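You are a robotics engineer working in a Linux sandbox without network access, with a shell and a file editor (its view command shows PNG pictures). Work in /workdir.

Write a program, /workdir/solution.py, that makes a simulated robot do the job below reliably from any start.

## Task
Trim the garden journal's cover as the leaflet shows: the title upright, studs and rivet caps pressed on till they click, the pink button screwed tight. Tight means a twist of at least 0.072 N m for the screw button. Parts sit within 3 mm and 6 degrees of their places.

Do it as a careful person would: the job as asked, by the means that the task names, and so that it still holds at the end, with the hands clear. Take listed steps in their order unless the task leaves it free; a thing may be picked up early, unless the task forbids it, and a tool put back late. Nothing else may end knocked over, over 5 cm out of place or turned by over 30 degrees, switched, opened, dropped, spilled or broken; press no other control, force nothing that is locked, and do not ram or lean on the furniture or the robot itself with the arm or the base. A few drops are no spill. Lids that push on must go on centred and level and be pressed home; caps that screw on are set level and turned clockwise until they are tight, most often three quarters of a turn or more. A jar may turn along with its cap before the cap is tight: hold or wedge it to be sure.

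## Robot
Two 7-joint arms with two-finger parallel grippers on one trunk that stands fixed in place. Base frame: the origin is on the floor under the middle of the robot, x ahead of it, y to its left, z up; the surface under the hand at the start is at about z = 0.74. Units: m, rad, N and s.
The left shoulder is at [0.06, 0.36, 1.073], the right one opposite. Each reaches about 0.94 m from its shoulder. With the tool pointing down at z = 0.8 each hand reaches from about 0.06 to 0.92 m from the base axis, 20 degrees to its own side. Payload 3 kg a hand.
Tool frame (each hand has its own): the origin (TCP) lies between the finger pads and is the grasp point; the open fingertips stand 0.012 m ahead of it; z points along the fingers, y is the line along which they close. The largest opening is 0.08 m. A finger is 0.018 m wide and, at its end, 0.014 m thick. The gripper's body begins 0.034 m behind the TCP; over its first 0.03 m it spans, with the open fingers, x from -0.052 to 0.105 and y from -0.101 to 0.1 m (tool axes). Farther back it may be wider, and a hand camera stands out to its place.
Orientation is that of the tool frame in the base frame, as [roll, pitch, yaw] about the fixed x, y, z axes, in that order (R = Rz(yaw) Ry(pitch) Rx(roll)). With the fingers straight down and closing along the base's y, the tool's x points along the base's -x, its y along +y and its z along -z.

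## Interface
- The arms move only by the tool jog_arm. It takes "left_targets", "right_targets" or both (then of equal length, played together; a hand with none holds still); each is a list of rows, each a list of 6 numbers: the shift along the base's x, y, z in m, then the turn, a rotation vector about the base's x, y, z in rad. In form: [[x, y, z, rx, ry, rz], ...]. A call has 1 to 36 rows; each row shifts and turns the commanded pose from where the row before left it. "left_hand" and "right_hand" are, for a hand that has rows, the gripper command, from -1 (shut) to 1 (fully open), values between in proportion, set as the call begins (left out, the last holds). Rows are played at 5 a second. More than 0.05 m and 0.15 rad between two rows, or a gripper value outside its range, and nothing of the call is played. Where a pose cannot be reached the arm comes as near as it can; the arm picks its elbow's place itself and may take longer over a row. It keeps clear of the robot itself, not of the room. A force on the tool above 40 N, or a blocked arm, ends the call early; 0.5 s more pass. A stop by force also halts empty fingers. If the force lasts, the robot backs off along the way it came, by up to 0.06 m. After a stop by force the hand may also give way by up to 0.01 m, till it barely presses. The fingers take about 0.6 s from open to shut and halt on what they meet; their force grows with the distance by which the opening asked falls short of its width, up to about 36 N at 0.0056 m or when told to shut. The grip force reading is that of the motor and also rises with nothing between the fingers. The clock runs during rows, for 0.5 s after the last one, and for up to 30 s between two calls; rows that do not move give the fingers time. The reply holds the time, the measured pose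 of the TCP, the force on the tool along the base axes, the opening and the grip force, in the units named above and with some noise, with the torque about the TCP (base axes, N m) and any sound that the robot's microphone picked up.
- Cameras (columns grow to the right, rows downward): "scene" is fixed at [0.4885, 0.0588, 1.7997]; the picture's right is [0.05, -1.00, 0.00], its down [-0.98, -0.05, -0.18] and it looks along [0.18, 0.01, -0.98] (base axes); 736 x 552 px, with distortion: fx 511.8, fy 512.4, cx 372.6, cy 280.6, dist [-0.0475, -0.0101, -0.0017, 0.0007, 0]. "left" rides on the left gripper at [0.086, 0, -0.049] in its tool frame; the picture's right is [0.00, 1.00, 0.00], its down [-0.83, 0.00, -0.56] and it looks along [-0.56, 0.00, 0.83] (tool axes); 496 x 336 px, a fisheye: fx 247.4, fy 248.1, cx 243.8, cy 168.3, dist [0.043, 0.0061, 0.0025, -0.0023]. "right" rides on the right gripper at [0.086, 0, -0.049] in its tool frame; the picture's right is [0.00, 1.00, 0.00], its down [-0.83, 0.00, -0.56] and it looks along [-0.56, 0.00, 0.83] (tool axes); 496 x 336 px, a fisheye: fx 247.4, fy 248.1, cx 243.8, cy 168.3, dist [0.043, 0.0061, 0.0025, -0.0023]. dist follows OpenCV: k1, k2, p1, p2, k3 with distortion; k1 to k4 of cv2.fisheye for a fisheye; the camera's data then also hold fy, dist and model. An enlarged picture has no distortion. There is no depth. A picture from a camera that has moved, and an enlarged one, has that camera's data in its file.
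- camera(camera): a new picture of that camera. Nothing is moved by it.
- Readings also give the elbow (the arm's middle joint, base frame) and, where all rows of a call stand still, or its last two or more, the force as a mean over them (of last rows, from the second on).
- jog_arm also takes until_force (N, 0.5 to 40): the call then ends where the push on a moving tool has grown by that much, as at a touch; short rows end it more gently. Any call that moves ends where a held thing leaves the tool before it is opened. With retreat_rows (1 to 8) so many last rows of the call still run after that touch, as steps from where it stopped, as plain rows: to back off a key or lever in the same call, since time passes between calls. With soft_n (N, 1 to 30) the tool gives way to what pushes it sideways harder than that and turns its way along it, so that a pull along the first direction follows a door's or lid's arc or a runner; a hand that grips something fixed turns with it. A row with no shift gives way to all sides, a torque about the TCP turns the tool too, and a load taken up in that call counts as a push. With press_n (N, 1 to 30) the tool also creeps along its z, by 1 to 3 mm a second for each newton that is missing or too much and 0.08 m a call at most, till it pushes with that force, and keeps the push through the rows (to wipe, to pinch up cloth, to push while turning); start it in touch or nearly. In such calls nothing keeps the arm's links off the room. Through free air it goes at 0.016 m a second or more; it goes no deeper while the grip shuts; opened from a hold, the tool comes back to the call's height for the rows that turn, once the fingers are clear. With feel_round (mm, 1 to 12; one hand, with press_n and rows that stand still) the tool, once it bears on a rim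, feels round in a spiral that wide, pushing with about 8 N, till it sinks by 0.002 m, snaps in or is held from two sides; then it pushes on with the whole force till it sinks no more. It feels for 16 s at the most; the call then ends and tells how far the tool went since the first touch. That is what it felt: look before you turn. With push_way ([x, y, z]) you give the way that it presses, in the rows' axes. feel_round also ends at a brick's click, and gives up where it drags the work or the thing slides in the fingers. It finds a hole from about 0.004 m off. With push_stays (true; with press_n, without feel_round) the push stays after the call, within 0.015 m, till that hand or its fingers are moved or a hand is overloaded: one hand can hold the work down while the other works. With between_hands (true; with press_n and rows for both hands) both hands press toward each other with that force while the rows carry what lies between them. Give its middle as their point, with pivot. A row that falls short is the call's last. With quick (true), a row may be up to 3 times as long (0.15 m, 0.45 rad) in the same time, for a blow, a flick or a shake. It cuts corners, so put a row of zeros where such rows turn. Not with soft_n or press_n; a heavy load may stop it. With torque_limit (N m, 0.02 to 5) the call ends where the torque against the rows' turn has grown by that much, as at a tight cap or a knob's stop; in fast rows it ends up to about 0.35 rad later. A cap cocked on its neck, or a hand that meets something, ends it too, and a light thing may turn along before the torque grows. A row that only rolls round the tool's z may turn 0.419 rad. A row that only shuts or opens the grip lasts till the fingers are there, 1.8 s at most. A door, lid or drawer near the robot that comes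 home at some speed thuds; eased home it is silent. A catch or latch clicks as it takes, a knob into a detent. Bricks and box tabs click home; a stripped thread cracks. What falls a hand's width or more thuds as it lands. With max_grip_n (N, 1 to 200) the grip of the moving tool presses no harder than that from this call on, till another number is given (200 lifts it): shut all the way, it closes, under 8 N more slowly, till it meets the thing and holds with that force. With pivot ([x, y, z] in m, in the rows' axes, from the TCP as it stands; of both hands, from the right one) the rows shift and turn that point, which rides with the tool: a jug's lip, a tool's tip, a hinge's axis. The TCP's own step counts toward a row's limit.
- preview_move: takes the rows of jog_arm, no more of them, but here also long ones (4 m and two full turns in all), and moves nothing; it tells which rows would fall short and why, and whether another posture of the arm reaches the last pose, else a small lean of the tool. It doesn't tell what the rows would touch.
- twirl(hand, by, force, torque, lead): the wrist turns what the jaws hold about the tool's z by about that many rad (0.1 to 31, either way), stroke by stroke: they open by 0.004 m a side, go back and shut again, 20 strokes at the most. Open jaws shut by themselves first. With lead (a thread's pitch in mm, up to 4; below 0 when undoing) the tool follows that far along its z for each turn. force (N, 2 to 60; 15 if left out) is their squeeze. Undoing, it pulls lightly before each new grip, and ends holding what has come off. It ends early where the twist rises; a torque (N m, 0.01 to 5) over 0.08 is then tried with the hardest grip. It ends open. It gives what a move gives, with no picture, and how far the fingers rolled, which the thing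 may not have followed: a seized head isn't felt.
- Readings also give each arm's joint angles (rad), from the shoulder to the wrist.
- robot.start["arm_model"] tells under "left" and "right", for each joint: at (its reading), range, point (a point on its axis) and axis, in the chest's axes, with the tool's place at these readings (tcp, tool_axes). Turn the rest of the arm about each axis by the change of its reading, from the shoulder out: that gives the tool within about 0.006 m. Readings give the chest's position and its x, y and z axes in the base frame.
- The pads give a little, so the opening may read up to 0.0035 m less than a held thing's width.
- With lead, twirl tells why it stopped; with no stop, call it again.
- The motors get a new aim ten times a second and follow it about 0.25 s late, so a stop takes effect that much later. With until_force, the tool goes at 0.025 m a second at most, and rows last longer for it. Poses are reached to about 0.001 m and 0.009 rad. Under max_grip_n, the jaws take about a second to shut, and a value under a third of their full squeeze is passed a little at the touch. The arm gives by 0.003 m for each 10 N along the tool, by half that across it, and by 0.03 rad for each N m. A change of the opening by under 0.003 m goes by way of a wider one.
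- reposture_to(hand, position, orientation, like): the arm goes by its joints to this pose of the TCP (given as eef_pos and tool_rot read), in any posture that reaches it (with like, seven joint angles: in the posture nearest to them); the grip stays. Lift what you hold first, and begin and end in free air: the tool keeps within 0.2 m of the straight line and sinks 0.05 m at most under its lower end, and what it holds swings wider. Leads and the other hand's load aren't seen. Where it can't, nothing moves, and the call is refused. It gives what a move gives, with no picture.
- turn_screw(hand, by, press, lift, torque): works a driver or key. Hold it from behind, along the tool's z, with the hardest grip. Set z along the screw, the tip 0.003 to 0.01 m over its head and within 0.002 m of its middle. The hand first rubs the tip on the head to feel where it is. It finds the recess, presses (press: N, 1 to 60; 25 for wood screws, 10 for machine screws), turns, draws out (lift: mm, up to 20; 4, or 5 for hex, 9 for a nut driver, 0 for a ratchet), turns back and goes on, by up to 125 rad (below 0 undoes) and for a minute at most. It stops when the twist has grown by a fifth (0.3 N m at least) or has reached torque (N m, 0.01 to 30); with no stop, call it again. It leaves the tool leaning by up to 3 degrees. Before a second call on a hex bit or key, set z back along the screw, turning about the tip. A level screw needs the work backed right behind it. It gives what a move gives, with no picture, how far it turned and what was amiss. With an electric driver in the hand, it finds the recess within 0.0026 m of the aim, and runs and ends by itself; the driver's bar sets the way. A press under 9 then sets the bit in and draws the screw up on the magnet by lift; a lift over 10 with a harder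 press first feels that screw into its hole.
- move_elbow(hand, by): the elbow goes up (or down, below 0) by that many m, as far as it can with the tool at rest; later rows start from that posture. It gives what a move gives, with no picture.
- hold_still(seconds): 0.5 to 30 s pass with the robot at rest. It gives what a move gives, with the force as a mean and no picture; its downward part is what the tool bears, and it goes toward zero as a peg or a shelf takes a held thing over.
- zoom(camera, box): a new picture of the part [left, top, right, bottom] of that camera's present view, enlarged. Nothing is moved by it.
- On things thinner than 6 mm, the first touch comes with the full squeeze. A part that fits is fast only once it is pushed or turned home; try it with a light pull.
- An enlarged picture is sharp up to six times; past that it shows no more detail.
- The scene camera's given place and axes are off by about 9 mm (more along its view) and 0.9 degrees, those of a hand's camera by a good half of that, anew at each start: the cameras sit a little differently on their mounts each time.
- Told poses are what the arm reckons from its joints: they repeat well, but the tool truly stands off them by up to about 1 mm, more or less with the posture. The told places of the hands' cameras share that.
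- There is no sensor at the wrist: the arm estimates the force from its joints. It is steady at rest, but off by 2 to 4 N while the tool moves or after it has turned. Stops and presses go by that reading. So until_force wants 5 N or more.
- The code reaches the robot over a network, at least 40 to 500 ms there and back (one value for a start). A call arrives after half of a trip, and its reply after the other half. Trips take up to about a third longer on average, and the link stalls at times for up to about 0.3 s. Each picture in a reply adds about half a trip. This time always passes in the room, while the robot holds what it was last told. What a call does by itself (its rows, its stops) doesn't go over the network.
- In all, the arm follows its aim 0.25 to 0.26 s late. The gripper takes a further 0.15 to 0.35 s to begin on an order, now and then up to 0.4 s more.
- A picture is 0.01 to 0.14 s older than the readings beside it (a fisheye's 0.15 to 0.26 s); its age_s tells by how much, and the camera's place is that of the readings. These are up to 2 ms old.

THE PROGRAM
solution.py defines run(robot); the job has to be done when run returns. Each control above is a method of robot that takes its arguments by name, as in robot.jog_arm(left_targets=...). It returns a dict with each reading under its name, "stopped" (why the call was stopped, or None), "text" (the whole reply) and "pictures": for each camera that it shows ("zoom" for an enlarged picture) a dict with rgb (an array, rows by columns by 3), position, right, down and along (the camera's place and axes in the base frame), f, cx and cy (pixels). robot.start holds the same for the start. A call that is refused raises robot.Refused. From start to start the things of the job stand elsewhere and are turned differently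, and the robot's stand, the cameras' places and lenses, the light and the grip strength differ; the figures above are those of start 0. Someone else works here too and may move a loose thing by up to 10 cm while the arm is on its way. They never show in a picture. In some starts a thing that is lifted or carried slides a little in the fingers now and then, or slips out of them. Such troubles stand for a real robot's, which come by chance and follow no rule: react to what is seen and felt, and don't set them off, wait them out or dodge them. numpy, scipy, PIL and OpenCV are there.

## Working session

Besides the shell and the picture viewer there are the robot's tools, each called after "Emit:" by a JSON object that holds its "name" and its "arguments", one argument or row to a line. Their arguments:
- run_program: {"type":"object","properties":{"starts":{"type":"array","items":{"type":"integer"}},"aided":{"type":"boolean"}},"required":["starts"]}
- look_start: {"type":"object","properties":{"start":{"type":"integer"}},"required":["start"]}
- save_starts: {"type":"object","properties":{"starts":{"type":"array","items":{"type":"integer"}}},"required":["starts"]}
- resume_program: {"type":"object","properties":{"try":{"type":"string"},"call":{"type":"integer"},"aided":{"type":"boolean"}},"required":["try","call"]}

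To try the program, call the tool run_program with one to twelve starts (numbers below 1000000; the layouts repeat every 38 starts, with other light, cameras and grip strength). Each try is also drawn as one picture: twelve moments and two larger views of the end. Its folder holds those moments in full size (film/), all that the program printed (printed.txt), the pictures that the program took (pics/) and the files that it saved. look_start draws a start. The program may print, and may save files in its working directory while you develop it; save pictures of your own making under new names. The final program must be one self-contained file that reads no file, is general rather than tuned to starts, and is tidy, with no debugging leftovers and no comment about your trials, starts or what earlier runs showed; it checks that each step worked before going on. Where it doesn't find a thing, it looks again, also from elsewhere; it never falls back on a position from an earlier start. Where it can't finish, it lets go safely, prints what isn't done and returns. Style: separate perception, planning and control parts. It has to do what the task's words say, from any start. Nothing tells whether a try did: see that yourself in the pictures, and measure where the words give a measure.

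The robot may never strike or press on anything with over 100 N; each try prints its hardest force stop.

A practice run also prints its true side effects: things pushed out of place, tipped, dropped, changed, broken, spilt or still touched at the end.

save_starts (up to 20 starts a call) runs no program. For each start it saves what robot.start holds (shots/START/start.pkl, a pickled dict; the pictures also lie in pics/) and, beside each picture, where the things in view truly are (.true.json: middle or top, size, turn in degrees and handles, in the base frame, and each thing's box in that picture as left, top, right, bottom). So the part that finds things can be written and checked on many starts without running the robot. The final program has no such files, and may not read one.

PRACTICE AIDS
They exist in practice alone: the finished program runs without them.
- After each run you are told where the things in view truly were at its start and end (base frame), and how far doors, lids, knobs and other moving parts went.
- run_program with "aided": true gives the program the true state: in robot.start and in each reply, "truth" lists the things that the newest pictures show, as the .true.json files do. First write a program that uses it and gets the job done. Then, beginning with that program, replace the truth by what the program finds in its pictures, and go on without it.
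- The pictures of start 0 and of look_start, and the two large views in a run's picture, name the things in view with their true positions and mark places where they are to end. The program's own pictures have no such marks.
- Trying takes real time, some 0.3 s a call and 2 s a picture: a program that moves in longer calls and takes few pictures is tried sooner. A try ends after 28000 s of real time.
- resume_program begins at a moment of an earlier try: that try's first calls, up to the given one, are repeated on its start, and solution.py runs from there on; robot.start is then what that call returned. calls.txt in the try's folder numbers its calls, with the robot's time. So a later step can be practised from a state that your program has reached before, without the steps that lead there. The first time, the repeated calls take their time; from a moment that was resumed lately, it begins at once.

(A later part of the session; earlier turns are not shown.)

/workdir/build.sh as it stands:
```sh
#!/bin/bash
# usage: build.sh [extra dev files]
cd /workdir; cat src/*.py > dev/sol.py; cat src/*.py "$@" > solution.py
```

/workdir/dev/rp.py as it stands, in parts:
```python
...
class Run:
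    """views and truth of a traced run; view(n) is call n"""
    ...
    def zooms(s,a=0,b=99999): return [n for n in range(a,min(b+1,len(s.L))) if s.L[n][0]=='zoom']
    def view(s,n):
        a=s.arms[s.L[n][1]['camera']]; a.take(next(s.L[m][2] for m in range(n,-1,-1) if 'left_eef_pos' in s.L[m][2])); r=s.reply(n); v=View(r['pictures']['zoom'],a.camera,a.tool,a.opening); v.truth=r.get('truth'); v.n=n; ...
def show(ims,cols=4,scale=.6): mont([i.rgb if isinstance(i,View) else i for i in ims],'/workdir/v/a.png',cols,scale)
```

Emit:
{"name": "run_program", "arguments": {
  "starts": [389,1179,1051,1158,1084,1138,1166,1037,1042,1098,1048,1156],
  "aided": true
}}

```text
start 389: the program ran to its end; ended at 934 s after 352 calls; force stops 0; side effects: none; picture: runs/053_start389/film.png
truly, at the start (base frame, m): title card middle [0.731, 0.343, 0.758], turned -90.0 degrees; label frame middle [0.666, 0.343, 0.759], turned -90.0 degrees; lace rosette middle [0.594, 0.379, 0.759], turned -90.0 degrees; copper bezel middle [0.594, 0.296, 0.76], turned -90.0 degrees; key charm middle [0.634, -0.12, 0.759], turned -115.0 degrees; corner stud middle [0.621, 0.232, 0.746], turned -157.0 degrees; corner stud middle [0.515, 0.101, 0.746], turned -36.0 degrees; corner stud middle [0.691, -0.032, 0.746], turned 38.0 degrees; corner stud middle [0.774, -0.022, 0.746], turned -130.0 degrees; rivet cap middle [0.73, -0.096, 0.745], turned -179.0 degrees; rivet cap middle [0.794, -0.092, 0.745], turned -25.0 degrees; rivet cap middle [0.591, -0.041, 0.745], turned 101.0 degrees; screw button middle [0.825, -0.136, 0.748], turned -120.0 degrees; charm rest middle [0.634, -0.119, 0.751], turned -115.0 degrees; peg board middle [0.659, 0.343, 0.751], turned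 -90.0 degrees; garden journal middle [0.69, 0.1, 0.774], turned -90.0 degrees
truly, at the end (base frame, m): title card middle [0.74, 0.096, 0.783], turned -90.0 degrees; label frame middle [0.739, 0.096, 0.787], turned -90.0 degrees; lace rosette middle [0.681, 0.096, 0.784], turned -90.0 degrees; copper bezel middle [0.681, 0.096, 0.789], turned -112.0 degrees; key charm middle [0.628, 0.094, 0.784], turned -90.0 degrees; corner stud middle [0.775, 0.042, 0.788], turned -148.0 degrees; corner stud middle [0.775, 0.15, 0.788], turned -95.0 degrees; corner stud middle [0.607, 0.15, 0.788], turned 48.0 degrees; corner stud middle [0.607, 0.042, 0.788], turned -101.0 degrees; rivet cap middle [0.628, 0.12, 0.792], turned -159.0 degrees; rivet cap middle [0.74, 0.061, 0.795], turned 36.0 degrees; rivet cap middle [0.74, 0.131, 0.795], turned 121.0 degrees; screw button middle [0.681, 0.096, 0.8], turned -94.0 degrees; peg board middle [0.659, 0.343, 0.751], turned -90.0 degrees
Setback: the part did not come up with the fingers.
The cover is trimmed: 7 caps and studs clicked, and the button took 0.11 N m.

start 1179: the program ran to its end; ended at 992 s after 379 calls; force stops 0; side effects: none; picture: runs/053_start1179/film.png
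truly, at the start (base frame, m): title card middle [0.672, 0.376, 0.758], turned -103.0 degrees; label frame middle [0.609, 0.391, 0.759], turned -103.0 degrees; lace rosette middle [0.547, 0.441, 0.759], turned -103.0 degrees; copper bezel middle [0.528, 0.36, 0.76], turned -103.0 degrees; key charm middle [0.655, -0.092, 0.759], turned -74.0 degrees; corner stud middle [0.48, -0.112, 0.746], turned 54.0 degrees; corner stud middle [0.765, -0.15, 0.746], turned -96.0 degrees; corner stud middle [0.566, -0.123, 0.746], turned 151.0 degrees; corner stud middle [0.773, -0.035, 0.746], turned -141.0 degrees; rivet cap middle [0.728, -0.001, 0.745], turned -157.0 degrees; rivet cap middle [0.825, -0.032, 0.745], turned 20.0 degrees; rivet cap middle [0.489, 0.177, 0.745], turned 102.0 degrees; screw button middle [0.655, 0.021, 0.748], turned 40.0 degrees; charm rest middle [0.655, -0.091, 0.751], turned -74.0 degrees; peg board middle [0.602, 0.392, 0.751], turned -103.0 degrees; garden journal middle [0.69, 0.15, 0.774], turned -90.0 degrees
truly, at the end (base frame, m): title card middle [0.738, 0.147, 0.783], turned -90.0 degrees; label frame middle [0.738, 0.147, 0.787], turned -90.0 degrees; lace rosette middle [0.68, 0.146, 0.784], turned -90.0 degrees; copper bezel middle [0.68, 0.146, 0.789], turned -115.0 degrees; key charm middle [0.626, 0.145, 0.784], turned -90.0 degrees; corner stud middle [0.773, 0.092, 0.788], turned 108.0 degrees; corner stud middle [0.605, 0.093, 0.788], turned -75.0 degrees; corner stud middle [0.606, 0.201, 0.788], turned -180.0 degrees; corner stud middle [0.774, 0.2, 0.788], turned 139.0 degrees; rivet cap middle [0.627, 0.171, 0.792], turned -148.0 degrees; rivet cap middle [0.739, 0.181, 0.795], turned 90.0 degrees; rivet cap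 middle [0.738, 0.111, 0.795], turned 100.0 degrees; screw button middle [0.679, 0.147, 0.8], turned 37.0 degrees; peg board middle [0.602, 0.392, 0.751], turned -103.0 degrees
Setback: the part did not come up with the fingers.
The cover is trimmed: 7 caps and studs clicked, and the button took 0.11 N m.

start 1051: the program ran to its end; ended at 863 s after 361 calls; force stops 1, the hardest at 40 N; side effects: none; picture: runs/053_start1051/film.png
truly, at the start (base frame, m): title card middle [0.678, 0.296, 0.758], turned -98.0 degrees; label frame middle [0.614, 0.306, 0.759], turned -98.0 degrees; lace rosette middle [0.548, 0.351, 0.759], turned -98.0 degrees; copper bezel middle [0.536, 0.269, 0.76], turned -98.0 degrees; key charm middle [0.809, -0.208, 0.759], turned -74.0 degrees; corner stud middle [0.76, -0.092, 0.746], turned -57.0 degrees; corner stud middle [0.622, -0.092, 0.746], turned -10.0 degrees; corner stud middle [0.54, -0.019, 0.746], turned 65.0 degrees; corner stud middle [0.661, -0.251, 0.746], turned -90.0 degrees; rivet cap middle [0.545, 0.099, 0.745], turned -130.0 degrees; rivet cap middle [0.82, -0.123, 0.745], turned -118.0 degrees; rivet cap middle [0.498, 0.093, 0.745], turned 168.0 degrees; screw button middle [0.562, -0.106, 0.748], turned 109.0 degrees; peg board middle [0.607, 0.307, 0.751], turned -98.0 degrees; charm rest middle [0.809, -0.208, 0.751], turned -74.0 degrees; garden journal middle [0.69, 0.05, 0.774], turned -90.0 degrees
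truly, at the end (base frame, m): title card middle [0.74, 0.046, 0.783], turned -90.0 degrees; label frame middle [0.74, 0.045, 0.787], turned -90.0 degrees; lace rosette middle [0.681, 0.045, 0.784], turned -90.0 degrees; copper bezel middle [0.681, 0.045, 0.789], turned -110.0 degrees; key charm middle [0.628, 0.043, 0.784], turned -90.0 degrees; corner stud middle [0.607, 0.099, 0.788], turned -36.0 degrees; corner stud middle [0.775, 0.099, 0.788], turned -30.0 degrees; corner stud middle [0.775, -0.009, 0.788], turned -26.0 degrees; corner stud middle [0.607, -0.009, 0.788], turned -70.0 degrees; rivet cap middle [0.628, 0.069, 0.792], turned -171.0 degrees; rivet cap middle [0.74, 0.01, 0.795], turned -70.0 degrees; rivet cap middle [0.74, 0.08, 0.795], turned 179.0 degrees; screw button middle [0.681, 0.045, 0.8], turned 109.0 degrees; peg board middle [0.607, 0.307, 0.751], turned -98.0 degrees
Setback: the part did not come up with the fingers.
The cover is trimmed: 7 caps and studs clicked, and the button took 0.11 N m.

start 1158: the program ran to its end; ended at 1212 s after 471 calls; force stops 0; side effects: none; picture: runs/053_start1158/film.png
truly, at the start (base frame, m): title card middle [0.637, 0.348, 0.758], turned -58.0 degrees; label frame middle [0.582, 0.313, 0.759], turned -58.0 degrees; lace rosette middle [0.502, 0.305, 0.759], turned -58.0 degrees; copper bezel middle [0.546, 0.234, 0.76], turned -58.0 degrees; key charm middle [0.81, -0.09, 0.759], turned -117.0 degrees; corner stud middle [0.746, -0.215, 0.746], turned -14.0 degrees; corner stud middle [0.646, -0.156, 0.746], turned -45.0 degrees; corner stud middle [0.473, -0.14, 0.746], turned -55.0 degrees; corner stud middle [0.819, -0.274, 0.746], turned -130.0 degrees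; rivet cap middle [0.563, -0.113, 0.745], turned -162.0 degrees; rivet cap middle [0.728, -0.135, 0.745], turned 85.0 degrees; rivet cap middle [0.906, -0.167, 0.745], turned -55.0 degrees; screw button middle [0.546, -0.044, 0.748], turned -154.0 degrees; peg board middle [0.576, 0.309, 0.751], turned -58.0 degrees; garden journal middle [0.69, 0.05, 0.774], turned -90.0 degrees; charm rest middle [0.811, -0.089, 0.751], turned -117.0 degrees
truly, at the end (base frame, m): title card middle [0.74, 0.047, 0.783], turned -90.0 degrees; label frame middle [0.74, 0.047, 0.787], turned -90.0 degrees; lace rosette middle [0.68, 0.046, 0.784], turned -30.0 degrees; copper bezel middle [0.681, 0.046, 0.789], turned -69.0 degrees; key charm middle [0.628, 0.045, 0.784], turned -89.0 degrees; corner stud middle [0.607, 0.101, 0.788], turned 17.0 degrees; corner stud middle [0.775, -0.007, 0.788], turned -95.0 degrees; corner stud middle [0.775, 0.101, 0.788], turned -66.0 degrees; corner stud middle [0.607, -0.007, 0.788], turned -100.0 degrees; rivet cap middle [0.628, 0.071, 0.792], turned -153.0 degrees; rivet cap middle [0.74, 0.012, 0.795], turned 94.0 degrees; rivet cap middle [0.74, 0.082, 0.795], turned 109.0 degrees; screw button middle [0.681, 0.047, 0.8], turned -138.0 degrees; peg board middle [0.576, 0.309, 0.751], turned -58.0 degrees
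Setback: the part did not come up with the fingers.
The cover is trimmed: 7 caps and studs clicked, and the button took 0.11 N m.

start 1084: the program ran to its end; ended at 1112 s after 376 calls; force stops 0; side effects: none; picture: runs/053_start1084/film.png
truly, at the start (base frame, m): title card middle [0.677, 0.306, 0.758], turned -83.0 degrees; label frame middle [0.612, 0.298, 0.759], turned -83.0 degrees; lace rosette middle [0.536, 0.323, 0.759], turned -83.0 degrees; copper bezel middle [0.547, 0.241, 0.76], turned -83.0 degrees; key charm middle [0.817, -0.081, 0.759], turned -94.0 degrees; corner stud middle [0.747, -0.072, 0.746], turned -133.0 degrees; corner stud middle [0.837, -0.233, 0.746], turned -178.0 degrees; corner stud middle [0.766, -0.23, 0.746], turned 121.0 degrees; corner stud middle [0.616, -0.241, 0.746], turned -47.0 degrees; rivet cap middle [0.797, 0.235, 0.745], turned -130.0 degrees; rivet cap middle [0.408, -0.161, 0.745], turned 72.0 degrees; rivet cap middle [0.519, -0.044, 0.745], turned -91.0 degrees; screw button middle [0.698, -0.112, 0.748], turned -19.0 degrees; peg board middle [0.605, 0.297, 0.751], turned -83.0 degrees; charm rest middle [0.817, -0.08, 0.751], turned -94.0 degrees; garden journal middle [0.69, 0.1, 0.774], turned -90.0 degrees
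truly, at the end (base frame, m): title card middle [0.74, 0.096, 0.783], turned -90.0 degrees; label frame middle [0.74, 0.096, 0.787], turned -90.0 degrees; lace rosette middle [0.681, 0.096, 0.784], turned -60.0 degrees; copper bezel middle [0.681, 0.096, 0.789], turned -92.0 degrees; key charm middle [0.628, 0.094, 0.784], turned -90.0 degrees; corner stud middle [0.775, 0.15, 0.788], turned 166.0 degrees; corner stud middle [0.607, 0.15, 0.788], turned -108.0 degrees; corner stud middle [0.775, 0.042, 0.788], turned -110.0 degrees; corner stud middle [0.607, 0.042, 0.788], turned -27.0 degrees; rivet cap middle [0.74, 0.131, 0.795], turned -140.0 degrees; rivet cap middle [0.628, 0.12, 0.792], turned 81.0 degrees; rivet cap middle [0.74, 0.061, 0.795], turned -72.0 degrees; screw button middle [0.681, 0.096, 0.8], turned -20.0 degrees; peg board middle [0.606, 0.298, 0.751], turned -83.0 degrees
Setback: the part does not lie in the fingers as it should.
The cover is trimmed: 7 caps and studs clicked, and the button took 0.11 N m.

start 1138: the program ran to its end; ended at 1038 s after 411 calls; force stops 0; side effects: none; picture: runs/053_start1138/film.png
truly, at the start (base frame, m): title card middle [0.844, 0.221, 0.758], turned -97.0 degrees; label frame middle [0.78, 0.23, 0.759], turned -97.0 degrees; lace rosette middle [0.713, 0.274, 0.759], turned -97.0 degrees; copper bezel middle [0.702, 0.191, 0.76], turned -97.0 degrees; key charm middle [0.87, -0.223, 0.759], turned -105.0 degrees; corner stud middle [0.763, -0.491, 0.746], turned 58.0 degrees; corner stud middle [0.538, -0.208, 0.746], turned 163.0 degrees; corner stud middle [0.842, -0.313, 0.746], turned 54.0 degrees; corner stud middle [0.685, -0.364, 0.746], turned -51.0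 degrees; rivet cap middle [0.566, 0.01, 0.745], turned 178.0 degrees; rivet cap middle [0.609, -0.364, 0.745], turned 125.0 degrees; rivet cap middle [0.599, -0.15, 0.745], turned -129.0 degrees; screw button middle [0.71, -0.291, 0.748], turned 23.0 degrees; peg board middle [0.772, 0.231, 0.751], turned -97.0 degrees; garden journal middle [0.74, -0.05, 0.774], turned -90.0 degrees
truly, at the end (base frame, m): title card middle [0.79, -0.054, 0.783], turned -90.0 degrees; label frame middle [0.789, -0.055, 0.787], turned -90.0 degrees; lace rosette middle [0.731, -0.055, 0.784], turned -60.0 degrees; copper bezel middle [0.731, -0.054, 0.789], turned -99.0 degrees; key charm middle [0.677, -0.056, 0.784], turned -90.0 degrees; corner stud middle [0.657, -0.108, 0.788], turned 99.0 degrees; corner stud middle [0.825, 0.0, 0.788], turned -55.0 degrees; corner stud middle [0.825, -0.108, 0.788], turned 34.0 degrees; corner stud middle [0.657, 0.0, 0.788], turned -11.0 degrees; rivet cap middle [0.79, -0.019, 0.795], turned 117.0 degrees; rivet cap middle [0.678, -0.03, 0.792], turned 154.0 degrees; rivet cap middle [0.79, -0.089, 0.795], turned -108.0 degrees; screw button middle [0.731, -0.054, 0.8], turned 32.0 degrees
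Setback: the part did not come up with the fingers.
The cover is trimmed: 7 caps and studs clicked, and the button took 0.11 N m.

start 1166: the program ran to its end; ended at 903 s after 360 calls; force stops 0; side effects: none; picture: runs/053_start1166/film.png
truly, at the start (base frame, m): title card middle [0.661, 0.313, 0.758], turned -88.0 degrees; label frame middle [0.596, 0.312, 0.759], turned -88.0 degrees; lace rosette middle [0.523, 0.344, 0.759], turned -88.0 degrees; copper bezel middle [0.525, 0.261, 0.76], turned -88.0 degrees; key charm middle [0.749, -0.082, 0.759], turned -74.0 degrees; corner stud middle [0.619, -0.143, 0.746], turned -33.0 degrees; corner stud middle [0.708, -0.201, 0.746], turned 134.0 degrees; corner stud middle [0.637, -0.187, 0.746], turned 19.0 degrees; corner stud middle [0.595, -0.053, 0.746], turned 117.0 degrees; rivet cap middle [0.472, 0.055, 0.745], turned -13.0 degrees; rivet cap middle [0.825, -0.035, 0.745], turned 88.0 degrees; rivet cap middle [0.506, -0.015, 0.745], turned -66.0 degrees; screw button middle [0.687, -0.04, 0.748], turned -28.0 degrees; peg board middle [0.588, 0.311, 0.751], turned -88.0 degrees; garden journal middle [0.69, 0.1, 0.774], turned -90.0 degrees; charm rest middle [0.749, -0.081, 0.751], turned -74.0 degrees
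truly, at the end (base frame, m): title card middle [0.738, 0.096, 0.783], turned -90.0 degrees; label frame middle [0.738, 0.096, 0.787], turned -90.0 degrees; lace rosette middle [0.68, 0.096, 0.784], turned -60.0 degrees; copper bezel middle [0.68, 0.095, 0.789], turned -99.0 degrees; key charm middle [0.627, 0.094, 0.784], turned -90.0 degrees; corner stud middle [0.774, 0.15, 0.788], turned -42.0 degrees; corner stud middle [0.606, 0.042, 0.788], turned 154.0 degrees; corner stud middle [0.606, 0.15, 0.788], turned 49.0 degrees; corner stud middle [0.774, 0.042, 0.788], turned 126.0 degrees; rivet cap middle [0.739, 0.131, 0.795], turned 7.0 degrees; rivet cap middle [0.739, 0.061, 0.795], turned 157.0 degrees; rivet cap middle [0.627, 0.12, 0.792], turned -46.0 degrees; screw button middle [0.68, 0.096, 0.8], turned -51.0 degrees; peg board middle [0.588, 0.311, 0.751], turned -88.0 degrees
The cover is trimmed: 7 caps and studs clicked, and the button took 0.11 N m.

start 1037: the program ran to its end; ended at 1068 s after 376 calls; force stops 1, the hardest at 40 N; side effects: none; picture: runs/053_start1037/film.png
truly, at the start (base frame, m): title card middle [0.67, 0.28, 0.758], turned -56.0 degrees; label frame middle [0.617, 0.243, 0.759], turned -56.0 degrees; lace rosette middle [0.537, 0.232, 0.759], turned -56.0 degrees; copper bezel middle [0.584, 0.163, 0.76], turned -56.0 degrees; key charm middle [0.748, -0.256, 0.759], turned -119.0 degrees; corner stud middle [0.585, -0.32, 0.746], turned -116.0 degrees; corner stud middle [0.607, -0.185, 0.746], turned -25.0 degrees; corner stud middle [0.689, -0.162, 0.746], turned 76.0 degrees; corner stud middle [0.628, -0.12, 0.746], turned 71.0 degrees; rivet cap middle [0.831, 0.044, 0.745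], turned 29.0 degrees; rivet cap middle [0.78, -0.118, 0.745], turned 174.0 degrees; rivet cap middle [0.637, -0.346, 0.745], turned -140.0 degrees; screw button middle [0.846, -0.361, 0.748], turned -16.0 degrees; peg board middle [0.61, 0.239, 0.751], turned -56.0 degrees; garden journal middle [0.69, 0.0, 0.774], turned -90.0 degrees; charm rest middle [0.749, -0.255, 0.751], turned -119.0 degrees
truly, at the end (base frame, m): title card middle [0.738, -0.004, 0.783], turned -90.0 degrees; label frame middle [0.738, -0.005, 0.787], turned -90.0 degrees; lace rosette middle [0.68, -0.004, 0.784], turned -30.0 degrees; copper bezel middle [0.68, -0.005, 0.789], turned -66.0 degrees; key charm middle [0.626, -0.006, 0.784], turned -90.0 degrees; corner stud middle [0.605, -0.058, 0.788], turned -97.0 degrees; corner stud middle [0.773, -0.058, 0.788], turned 16.0 degrees; corner stud middle [0.606, 0.05, 0.788], turned 97.0 degrees; corner stud middle [0.774, 0.05, 0.788], turned 52.0 degrees; rivet cap middle [0.739, 0.031, 0.795], turned -41.0 degrees; rivet cap middle [0.627, 0.02, 0.792], turned -166.0 degrees; rivet cap middle [0.738, -0.039, 0.795], turned -122.0 degrees; screw button middle [0.68, -0.004, 0.8], turned 32.0 degrees
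The cover is trimmed: 7 caps and studs clicked, and the button took 0.11 N m.

start 1042: the program ran to its end; ended at 977 s after 399 calls; force stops 0; side effects: none; picture: runs/053_start1042/film.png
truly, at the start (base frame, m): title card middle [0.672, 0.29, 0.758], turned -94.0 degrees; label frame middle [0.607, 0.294, 0.759], turned -94.0 degrees; lace rosette middle [0.537, 0.334, 0.759], turned -94.0 degrees; copper bezel middle [0.532, 0.251, 0.76], turned -94.0 degrees; key charm middle [0.748, -0.176, 0.759], turned -119.0 degrees; corner stud middle [0.437, -0.108, 0.746], turned 161.0 degrees; corner stud middle [0.694, -0.092, 0.746], turned -117.0 degrees; corner stud middle [0.788, -0.089, 0.746], turned 31.0 degrees; corner stud middle [0.787, -0.354, 0.746], turned -116.0 degrees; rivet cap middle [0.678, -0.375, 0.745], turned -64.0 degrees; rivet cap middle [0.486, -0.247, 0.745], turned -141.0 degrees; rivet cap middle [0.486, -0.001, 0.745], turned 137.0 degrees; screw button middle [0.547, -0.158, 0.748], turned 137.0 degrees; peg board middle [0.599, 0.295, 0.751], turned -94.0 degrees; garden journal middle [0.69, 0.05, 0.774], turned -90.0 degrees; charm rest middle [0.748, -0.175, 0.751], turned -119.0 degrees
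truly, at the end (base frame, m): title card middle [0.74, 0.046, 0.783], turned -90.0 degrees; label frame middle [0.739, 0.046, 0.787], turned -90.0 degrees; lace rosette middle [0.681, 0.046, 0.784], turned -90.0 degrees; copper bezel middle [0.68, 0.046, 0.789], turned -105.0 degrees; key charm middle [0.628, 0.045, 0.784], turned -90.0 degrees; corner stud middle [0.606, 0.1, 0.788], turned 169.0 degrees; corner stud middle [0.774, 0.1, 0.788], turned -158.0 degrees; corner stud middle [0.774, -0.008, 0.788], turned 5.0 degrees; corner stud middle [0.606, -0.008, 0.788], turned -86.0 degrees; rivet cap middle [0.739, 0.011, 0.795], turned -35.0 degrees; rivet cap middle [0.627, 0.07, 0.792], turned -120.0 degrees; rivet cap middle [0.739, 0.081, 0.795], turned 157.0 degrees; screw button middle [0.68, 0.046, 0.8], turned 142.0 degrees; peg board middle [0.599, 0.295, 0.751], turned -94.0 degrees
Setback: stopped in row 10 (right hand): the held thing left the tool; the commanded pose is now the measured one.
Setback: stopped in row 13 (right hand): the held thing left the tool; the commanded pose is now the measured one.
The cover is trimmed: 7 caps and studs clicked, and the button took 0.11 N m.

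start 1098: the program ran to its end; ended at 904 s after 376 calls; force stops 0; side effects: none; picture: runs/053_start1098/film.png
truly, at the start (base frame, m): title card middle [0.641, 0.234, 0.758], turned -115.0 degrees; label frame middle [0.582, 0.261, 0.759], turned -115.0 degrees; lace rosette middle [0.532, 0.323, 0.759], turned -115.0 degrees; copper bezel middle [0.497, 0.248, 0.76], turned -115.0 degrees; key charm middle [0.726, -0.274, 0.759], turned -100.0 degrees; corner stud middle [0.739, -0.385, 0.746], turned -7.0 degrees; corner stud middle [0.537, -0.285, 0.746], turned -171.0 degrees; corner stud middle [0.626, -0.231, 0.746], turned 27.0 degrees; corner stud middle [0.663, -0.441, 0.746], turned -17.0 degrees; rivet cap middle [0.808, 0.172, 0.745], turned 18.0 degrees; rivet cap middle [0.66, -0.14, 0.745], turned -154.0 degrees; rivet cap middle [0.494, -0.116, 0.745], turned -70.0 degrees; screw button middle [0.591, -0.349, 0.748], turned -164.0 degrees; peg board middle [0.576, 0.264, 0.751], turned -115.0 degrees; garden journal middle [0.69, 0.0, 0.774], turned -90.0 degrees; charm rest middle [0.727, -0.274, 0.751], turned -100.0 degrees
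truly, at the end (base frame, m): title card middle [0.74, -0.005, 0.783], turned -90.0 degrees; label frame middle [0.74, -0.004, 0.787], turned -90.0 degrees; lace rosette middle [0.681, -0.004, 0.784], turned -90.0 degrees; copper bezel middle [0.681, -0.005, 0.789], turned -135.0 degrees; key charm middle [0.628, -0.006, 0.784], turned -90.0 degrees; corner stud middle [0.775, -0.058, 0.788], turned 55.0 degrees; corner stud middle [0.607, 0.05, 0.788], turned -140.0 degrees; corner stud middle [0.775, 0.05, 0.788], turned -1.0 degrees; corner stud middle [0.607, -0.058, 0.788], turned 13.0 degrees; rivet cap middle [0.74, 0.031, 0.795], turned 7.0 degrees; rivet cap middle [0.74, -0.039, 0.795], turned -153.0 degrees; rivet cap middle [0.628, 0.02, 0.792], turned -62.0 degrees; screw button middle [0.681, -0.004, 0.8], turned -141.0 degrees; peg board middle [0.576, 0.264, 0.751], turned -115.0 degrees
Setback: the part did not come up with the fingers.
The cover is trimmed: 7 caps and studs clicked, and the button took 0.11 N m.

start 1048: the program ran to its end; ended at 948 s after 404 calls; force stops 0; side effects: none; picture: runs/053_start1048/film.png
truly, at the start (base frame, m): title card middle [0.725, 0.325, 0.758], turned -58.0 degrees; label frame middle [0.67, 0.29, 0.759], turned -58.0 degrees; lace rosette middle [0.59, 0.281, 0.759], turned -58.0 degrees; copper bezel middle [0.635, 0.211, 0.76], turned -58.0 degrees; key charm middle [0.736, -0.254, 0.759], turned -95.0 degrees; corner stud middle [0.601, -0.142, 0.746], turned 132.0 degrees; corner stud middle [0.536, -0.249, 0.746], turned 145.0 degrees; corner stud middle [0.846, -0.276, 0.746], turned -1.0 degrees; corner stud middle [0.671, -0.321, 0.746], turned 78.0 degrees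; rivet cap middle [0.539, 0.061, 0.745], turned 159.0 degrees; rivet cap middle [0.811, -0.16, 0.745], turned 120.0 degrees; rivet cap middle [0.718, -0.142, 0.745], turned -55.0 degrees; screw button middle [0.517, -0.331, 0.748], turned 136.0 degrees; peg board middle [0.663, 0.286, 0.751], turned -58.0 degrees; garden journal middle [0.69, 0.0, 0.774], turned -90.0 degrees; leaflet middle [0.946, 0.116, 0.873], turned -91.0 degrees
truly, at the end (base frame, m): title card middle [0.74, -0.004, 0.783], turned -90.0 degrees; label frame middle [0.74, -0.004, 0.787], turned -90.0 degrees; lace rosette middle [0.681, -0.004, 0.784], turned -30.0 degrees; copper bezel middle [0.681, -0.005, 0.789], turned -73.0 degrees; key charm middle [0.628, -0.005, 0.784], turned -90.0 degrees; corner stud middle [0.775, 0.05, 0.788], turned 121.0 degrees; corner stud middle [0.607, 0.05, 0.788], turned 165.0 degrees; corner stud middle [0.775, -0.058, 0.788], turned 18.0 degrees; corner stud middle [0.607, -0.058, 0.788], turned 98.0 degrees; rivet cap middle [0.74, 0.031, 0.795], turned 179.0 degrees; rivet cap middle [0.74, -0.039, 0.795], turned 171.0 degrees; rivet cap middle [0.628, 0.02, 0.792], turned -34.0 degrees; screw button middle [0.681, -0.004, 0.8], turned 142.0 degrees
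Setback: stopped in row 12 (left hand): the held thing left the tool; the commanded pose is now the measured one.
Setback: stopped in row 8 (right hand): the held thing left the tool; the commanded pose is now the measured one.
The cover is trimmed: 7 caps and studs clicked, and the button took 0.11 N m.

start 1156: the program ran to its end; ended at 948 s after 393 calls; force stops 0; side effects: none; picture: runs/053_start1156/film.png
truly, at the start (base frame, m): title card middle [0.672, 0.29, 0.758], turned -94.0 degrees; label frame middle [0.607, 0.295, 0.759], turned -94.0 degrees; lace rosette middle [0.537, 0.334, 0.759], turned -94.0 degrees; copper bezel middle [0.532, 0.251, 0.76], turned -94.0 degrees; key charm middle [0.748, -0.176, 0.759], turned -119.0 degrees; corner stud middle [0.437, -0.108, 0.746], turned 161.0 degrees; corner stud middle [0.694, -0.091, 0.746], turned -117.0 degrees; corner stud middle [0.788, -0.088, 0.746], turned 31.0 degrees; corner stud middle [0.787, -0.354, 0.746], turned -116.0 degrees; rivet cap middle [0.678, -0.375, 0.745], turned -64.0 degrees; rivet cap middle [0.487, -0.247, 0.745], turned -141.0 degrees; rivet cap middle [0.486, -0.001, 0.745], turned 137.0 degrees; screw button middle [0.547, -0.157, 0.748], turned 137.0 degrees; peg board middle [0.599, 0.295, 0.751], turned -94.0 degrees; garden journal middle [0.69, 0.05, 0.774], turned -90.0 degrees; charm rest middle [0.748, -0.175, 0.751], turned -119.0 degrees
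truly, at the end (base frame, m): title card middle [0.739, 0.046, 0.783], turned -90.0 degrees; label frame middle [0.74, 0.046, 0.787], turned -90.0 degrees; lace rosette middle [0.68, 0.046, 0.784], turned -90.0 degrees; copper bezel middle [0.681, 0.047, 0.789], turned -104.0 degrees; key charm middle [0.627, 0.044, 0.784], turned -90.0 degrees; corner stud middle [0.606, 0.1, 0.788], turned 162.0 degrees; corner stud middle [0.774, 0.1, 0.788], turned -134.0 degrees; corner stud middle [0.775, -0.008, 0.788], turned -28.0 degrees; corner stud middle [0.607, -0.008, 0.788], turned -85.0 degrees; rivet cap middle [0.74, 0.011, 0.795], turned -35.0 degrees; rivet cap middle [0.628, 0.07, 0.792], turned -121.0 degrees; rivet cap middle [0.74, 0.081, 0.795], turned 157.0 degrees; screw button middle [0.681, 0.046, 0.8], turned 138.0 degrees; peg board middle [0.599, 0.295, 0.751], turned -94.0 degrees
The cover is trimmed: 7 caps and studs clicked, and the button took 0.11 N m.
```

```bash
cd /workdir; for s in 1051 1037; do echo == $s; grep -n -i -E "force" runs/053_start$s/trace.txt | grep -v "changed by as much" | cut -c1-170; n=$(grep -i -E "force" runs/053_start$s/trace.txt | grep -v "changed by as much" | head -1 | awk '{print $1}'); awk -v a=$((n-12)) -v b=$((n+6)) '$1>=a && $1<=b' runs/053_start$s/trace.txt | sed 's/  */ /g' | cut -c1-190; done; echo == 1084; grep -B6 -A6 SETBACK runs/053_start1084/trace.txt | sed 's/  */ /g' | cut -c1-170
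```

```text
== 1051
44: 99   214       ! stopped in row 7 (right hand): the force on the tool passed its limit at 40 N (the readings are from after the stop); the commande
45: 99   214   press [right 10] {'feel_round': 3} -> stopped in row 7 (right hand): the force on the tool passed its limit at 40 N (the reading @[626.1  69.6 794.1] F[-0.
 90 200 feel_to [right 0.7641 0.005] -> 0.0005812 @[ 802.3 -183.1 763.5] F[-0.1, -0.6, -1.2] 
 92 204 feel_to [right 0.7776 0.004] -> 0.0002 @[ 802.2 -183.3 777.4] F[-0.5, 0.7, 0.1] 
 92 204 > line_up [key charm (key) <grip c1.3 P[626.8 70.1 794.9] y-90.2 t180.0 o31>]
 94 207 journal P[680.3 45.2 782.4] y0.0 t0.0 3
 96 209 measure_in_hand -> P[ 1. -0. 6.6] y0.5 t179.4 ERR [-0.5 -0.7 -0.1] yaw 0.4 tilt 1/2
 98 212 feel_to [right 0.7952] -> 0.003209 @[628.4 69.9 798.4] F[-0.1, 0.9, 3.6] 
 99 214 ! the right tool went since the first touch: [-0.0024, -0.0003, -0.0043]
 99 214 ! stopped in row 7 (right hand): the force on the tool passed its limit at 40 N (the readings are from after the stop); the commande
 99 214 press [right 10] {'feel_round': 3} -> stopped in row 7 (right hand): the force on the tool passed its limit at 40 N (the reading @[626.1 69.6 794.1] F[-0.6, -0.6, -0.8] 
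100 214 measure_in_hand -> P[ 0.9 -0. 6.5] y0.5 t179.6 ERR [ 0. -0.7 0.2] yaw -0.1 tilt 0/1
== 1037
15: 45   152       ! stopped in row 1 (left hand): the force on the tool passed its limit at 40 N (the readings are from after the stop); the commanded
 34 83 calibrate -> P[680.1 -4.3 782.5] y-0.1 t0.0 
 34 83 things <board P[611. 238.9 740.5] y34.0 t0.0 s0.67> <rest P[ 748.2 -255.9 740.5] y62.2 t0.0 s0.42> <card P[670.3 279.9 757.5] y124.0 t0.0 s0.82> <frame P[617.4 242.5 757.5] y124.2 t0.
 34 83 > use [left]
 35 119 > examine [<cap P[831.2 43.8 740.5] y0.0 t0.0 s0.58> -3.491]
 40 132 measure -> <cap P[831.7 43.9 740.3] y-0.1 t2.1 s0.99> ERR [ 0.5 -0.1 0.8] yaw -0.0 tilt 2/0
 40 132 > pick [<grip c6.5 P[824.4 74.1 755.9] y-170.0 t170.0 o80>]
 40 132 > use [left]
 43 147 feel_to [left 0.7559 0.005] -> 0.0001501 @[824.5 74. 756.1] F[0.5, 0.6, 0.6] 
 44 150 feel_to [left 0.7511] -> 0.0032 @[825.1 73.4 754.3] F[0.3, -0.2, 4.2] 
 45 152 ! stopped in row 1 (left hand): the force on the tool passed its limit at 40 N (the readings are from after the stop); the commanded
 47 156 feel_to [left 0.7683 0.004] -> 0.0004 @[825.7 74.2 767.9] F[0.2, 0.3, -1.8] 
 47 156 > set_down []
 50 166 feel_to [left 0.7549 0.005] -> 0.0003513 @[459.5 0.5 755.3] F[0.0, -1.1, -0.1] 
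== 1084
 88 241 > use [right]
 92 254 feel_to [right 0.7654 0.005] -> 0.0005934 @[819. -53.2 766. ] F[-1.2, 1.3, -0.6] 
 94 258 feel_to [right 0.7801 0.004] -> 0.0003 @[818.8 -53.5 779.8] F[1.3, -1.7, 0.3] 
 94 258 > line_up [key charm (key) <grip c1.4 P[627.3 122.3 796.9] y-115.0 t165.0 o31>]
 96 262 journal P[679.4 96. 782.3] y0.1 t0.0 4
 99 266 measure_in_hand -> None 
 99 266 SETBACK the part does not lie in the fingers as it should
101 272 feel_to [right 0.8383 0.005] -> 0.0001747 @[627.3 122.2 838.1] F[0.6, -0.4, -1.6] 
102 272 > set_down []
105 281 feel_to [right 0.7549 0.005] -> 0.0004952 @[464. 67.7 754.4] F[-0.7, 0.2, -0.1] 
107 286 > use [left]
108 292 > examine [<charm P[462.8 65.7 740.3] y-95.3 t0.0 s1.00> -1.664]
113 302 measure -> <charm P[462.5 66. 740.5] y-96.3 t0.3 s0.84> ERR [-0.3 0.7 0.9] yaw -0.3 tilt 0/0
```

```bash
cd /workdir && grep -E "search|SETBACK|None|> pick|set_down|push_into|draw_out" runs/053_start1158/trace.txt | sed 's/  */ /g' | cut -c1-120 | head -60; cd dev; python3 - <<'E'
from rp import *
r=Run('053_start1084'); show([r.view(n) for n in r.zooms(94,100)]+[r.view(n) for n in r.zooms(114,135)][:3],cols=6,scale=.6)
E
```

```text
 39 110 > pick [<grip c6.5 P[ 904.8 -166.7 754.8] y10.0 t150.0 o26>]
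 46 132 SETBACK the part did not come up with the fingers
 54 145 > push_into_reach [<cap P[ 967.8 -186.7 743.6] y0.0 t0.0 s0.99>]
 60 168 > pick [<grip c0.0 P[582.2 313.5 764. ] y122.1 t180.0 o46>]
 67 183 > set_down []
 78 212 > push_into_reach [<cap P[ 967.7 -187.1 746.5] y0.0 t0.0 s0.77>]
 83 228 > pick [<grip c3.0 P[453.3 140. 756.5] y-79.9 t126.0 o42>]
126 348 > set_down []
136 371 > pick [<grip c7.2 P[ 916.8 -189. 755. ] y-0.0 t145.0 o26>]
143 392 > set_down []
154 424 > pick [<grip c1.2 P[637. 348.2 763.8] y122.0 t180.0 o42>]
178 466 > pick [<grip c3.9 P[459.6 20.3 752.6] y99.5 t178.9 o46>]
205 522 > pick [<grip c4.7 P[823. -65. 765.7] y-116.7 t165.0 o35>]
229 566 > pick [<grip c0.0 P[ 728. -135.5 754.1] y-120.0 t180.0 o26>]
243 594 press [right 12] -> None @[739.3 10.7 802.7] F[-5.6, -1.6, 11.3] 
251 606 > pick [<grip c0.2 P[ 563.3 -113.3 754.4] y-110.0 t180.0 o26>]
264 632 press [right 12] -> None @[627.6 70.5 801.5] F[-2.7, -4.9, 13.8] 
272 652 > pick [<grip c0.5 P[680.2 -99.3 753.9] y100.0 t180.0 o26>]
285 678 press [left 12] -> None @[740. 81.1 803.6] F[-5.9, 2.4, 11.8] 
292 690 > pick [<grip c1.1 P[502.4 305.2 764.4] y122.2 t180.0 o68>]
317 734 > pick [<grip c0.9 P[546.6 234.7 765.3] y120.0 t180.0 o48>]
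344 780 > pick [<grip c0.1 P[546.1 -43.3 756.5] y80.0 t180.0 o38>]
389 1039 > pick [<grip c0.0 P[ 818.8 -273.6 753.7] y-130.0 t180.0 o34>]
403 1069 press [right 12] -> None @[606. -6.4 796. ] F[-5.5, -3.9, 10.4] 
411 1082 > pick [<grip c0.3 P[ 746.2 -215.1 753. ] y-120.0 t180.0 o34>]
425 1111 press [right 12] -> None @[605.9 100.7 794.3] F[-6.3, -4.2, 13.2] 
433 1126 > pick [<grip c1.2 P[ 645. -157.1 754.4] y-120.0 t175.0 o34>]
446 1154 press [right 12] -> None @[773.5 -7.6 796.6] F[-6.0, -5.1, 11.8] 
454 1173 > pick [<grip c0.5 P[ 473.5 -139.8 753.7] y80.0 t180.0 o34>]
468 1203 press [left 12] -> None @[774.5 100.3 796.3] F[-5.9, 2.6, 12.9] 
```

View /workdir/v/a.png

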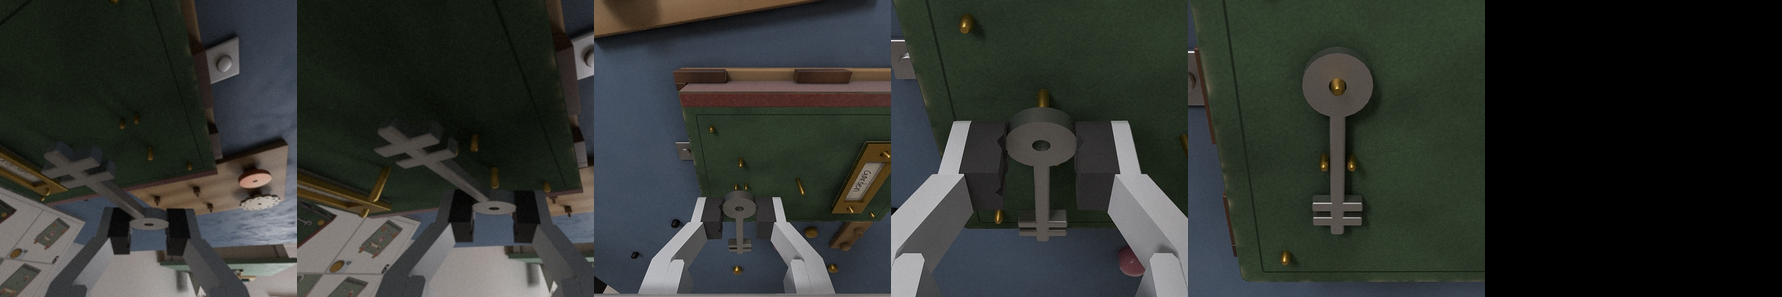

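```bash
cd /workdir && ./build.sh && cp solution.py good_053.py && diff good_039.py solution.py; awk 'length>120' solution.py | wc -l; python3 dev/unused.py; python3 -c "import solution"
```

```text
552,553c552,553
<     shifts = np.concatenate([grid(15 * MM, 1 * MM, given.axes[:, 0], given.axes[:, 1]) + depth * unit(given.at)
<                              for depth in np.arange(-18, 19, 2) * MM])
---
>     right, down, along = given.axes.T
>     shifts = np.concatenate([grid(16 * MM, 1 * MM, right, down) + depth * MM * along for depth in range(-32, 33, 2)])
0
```

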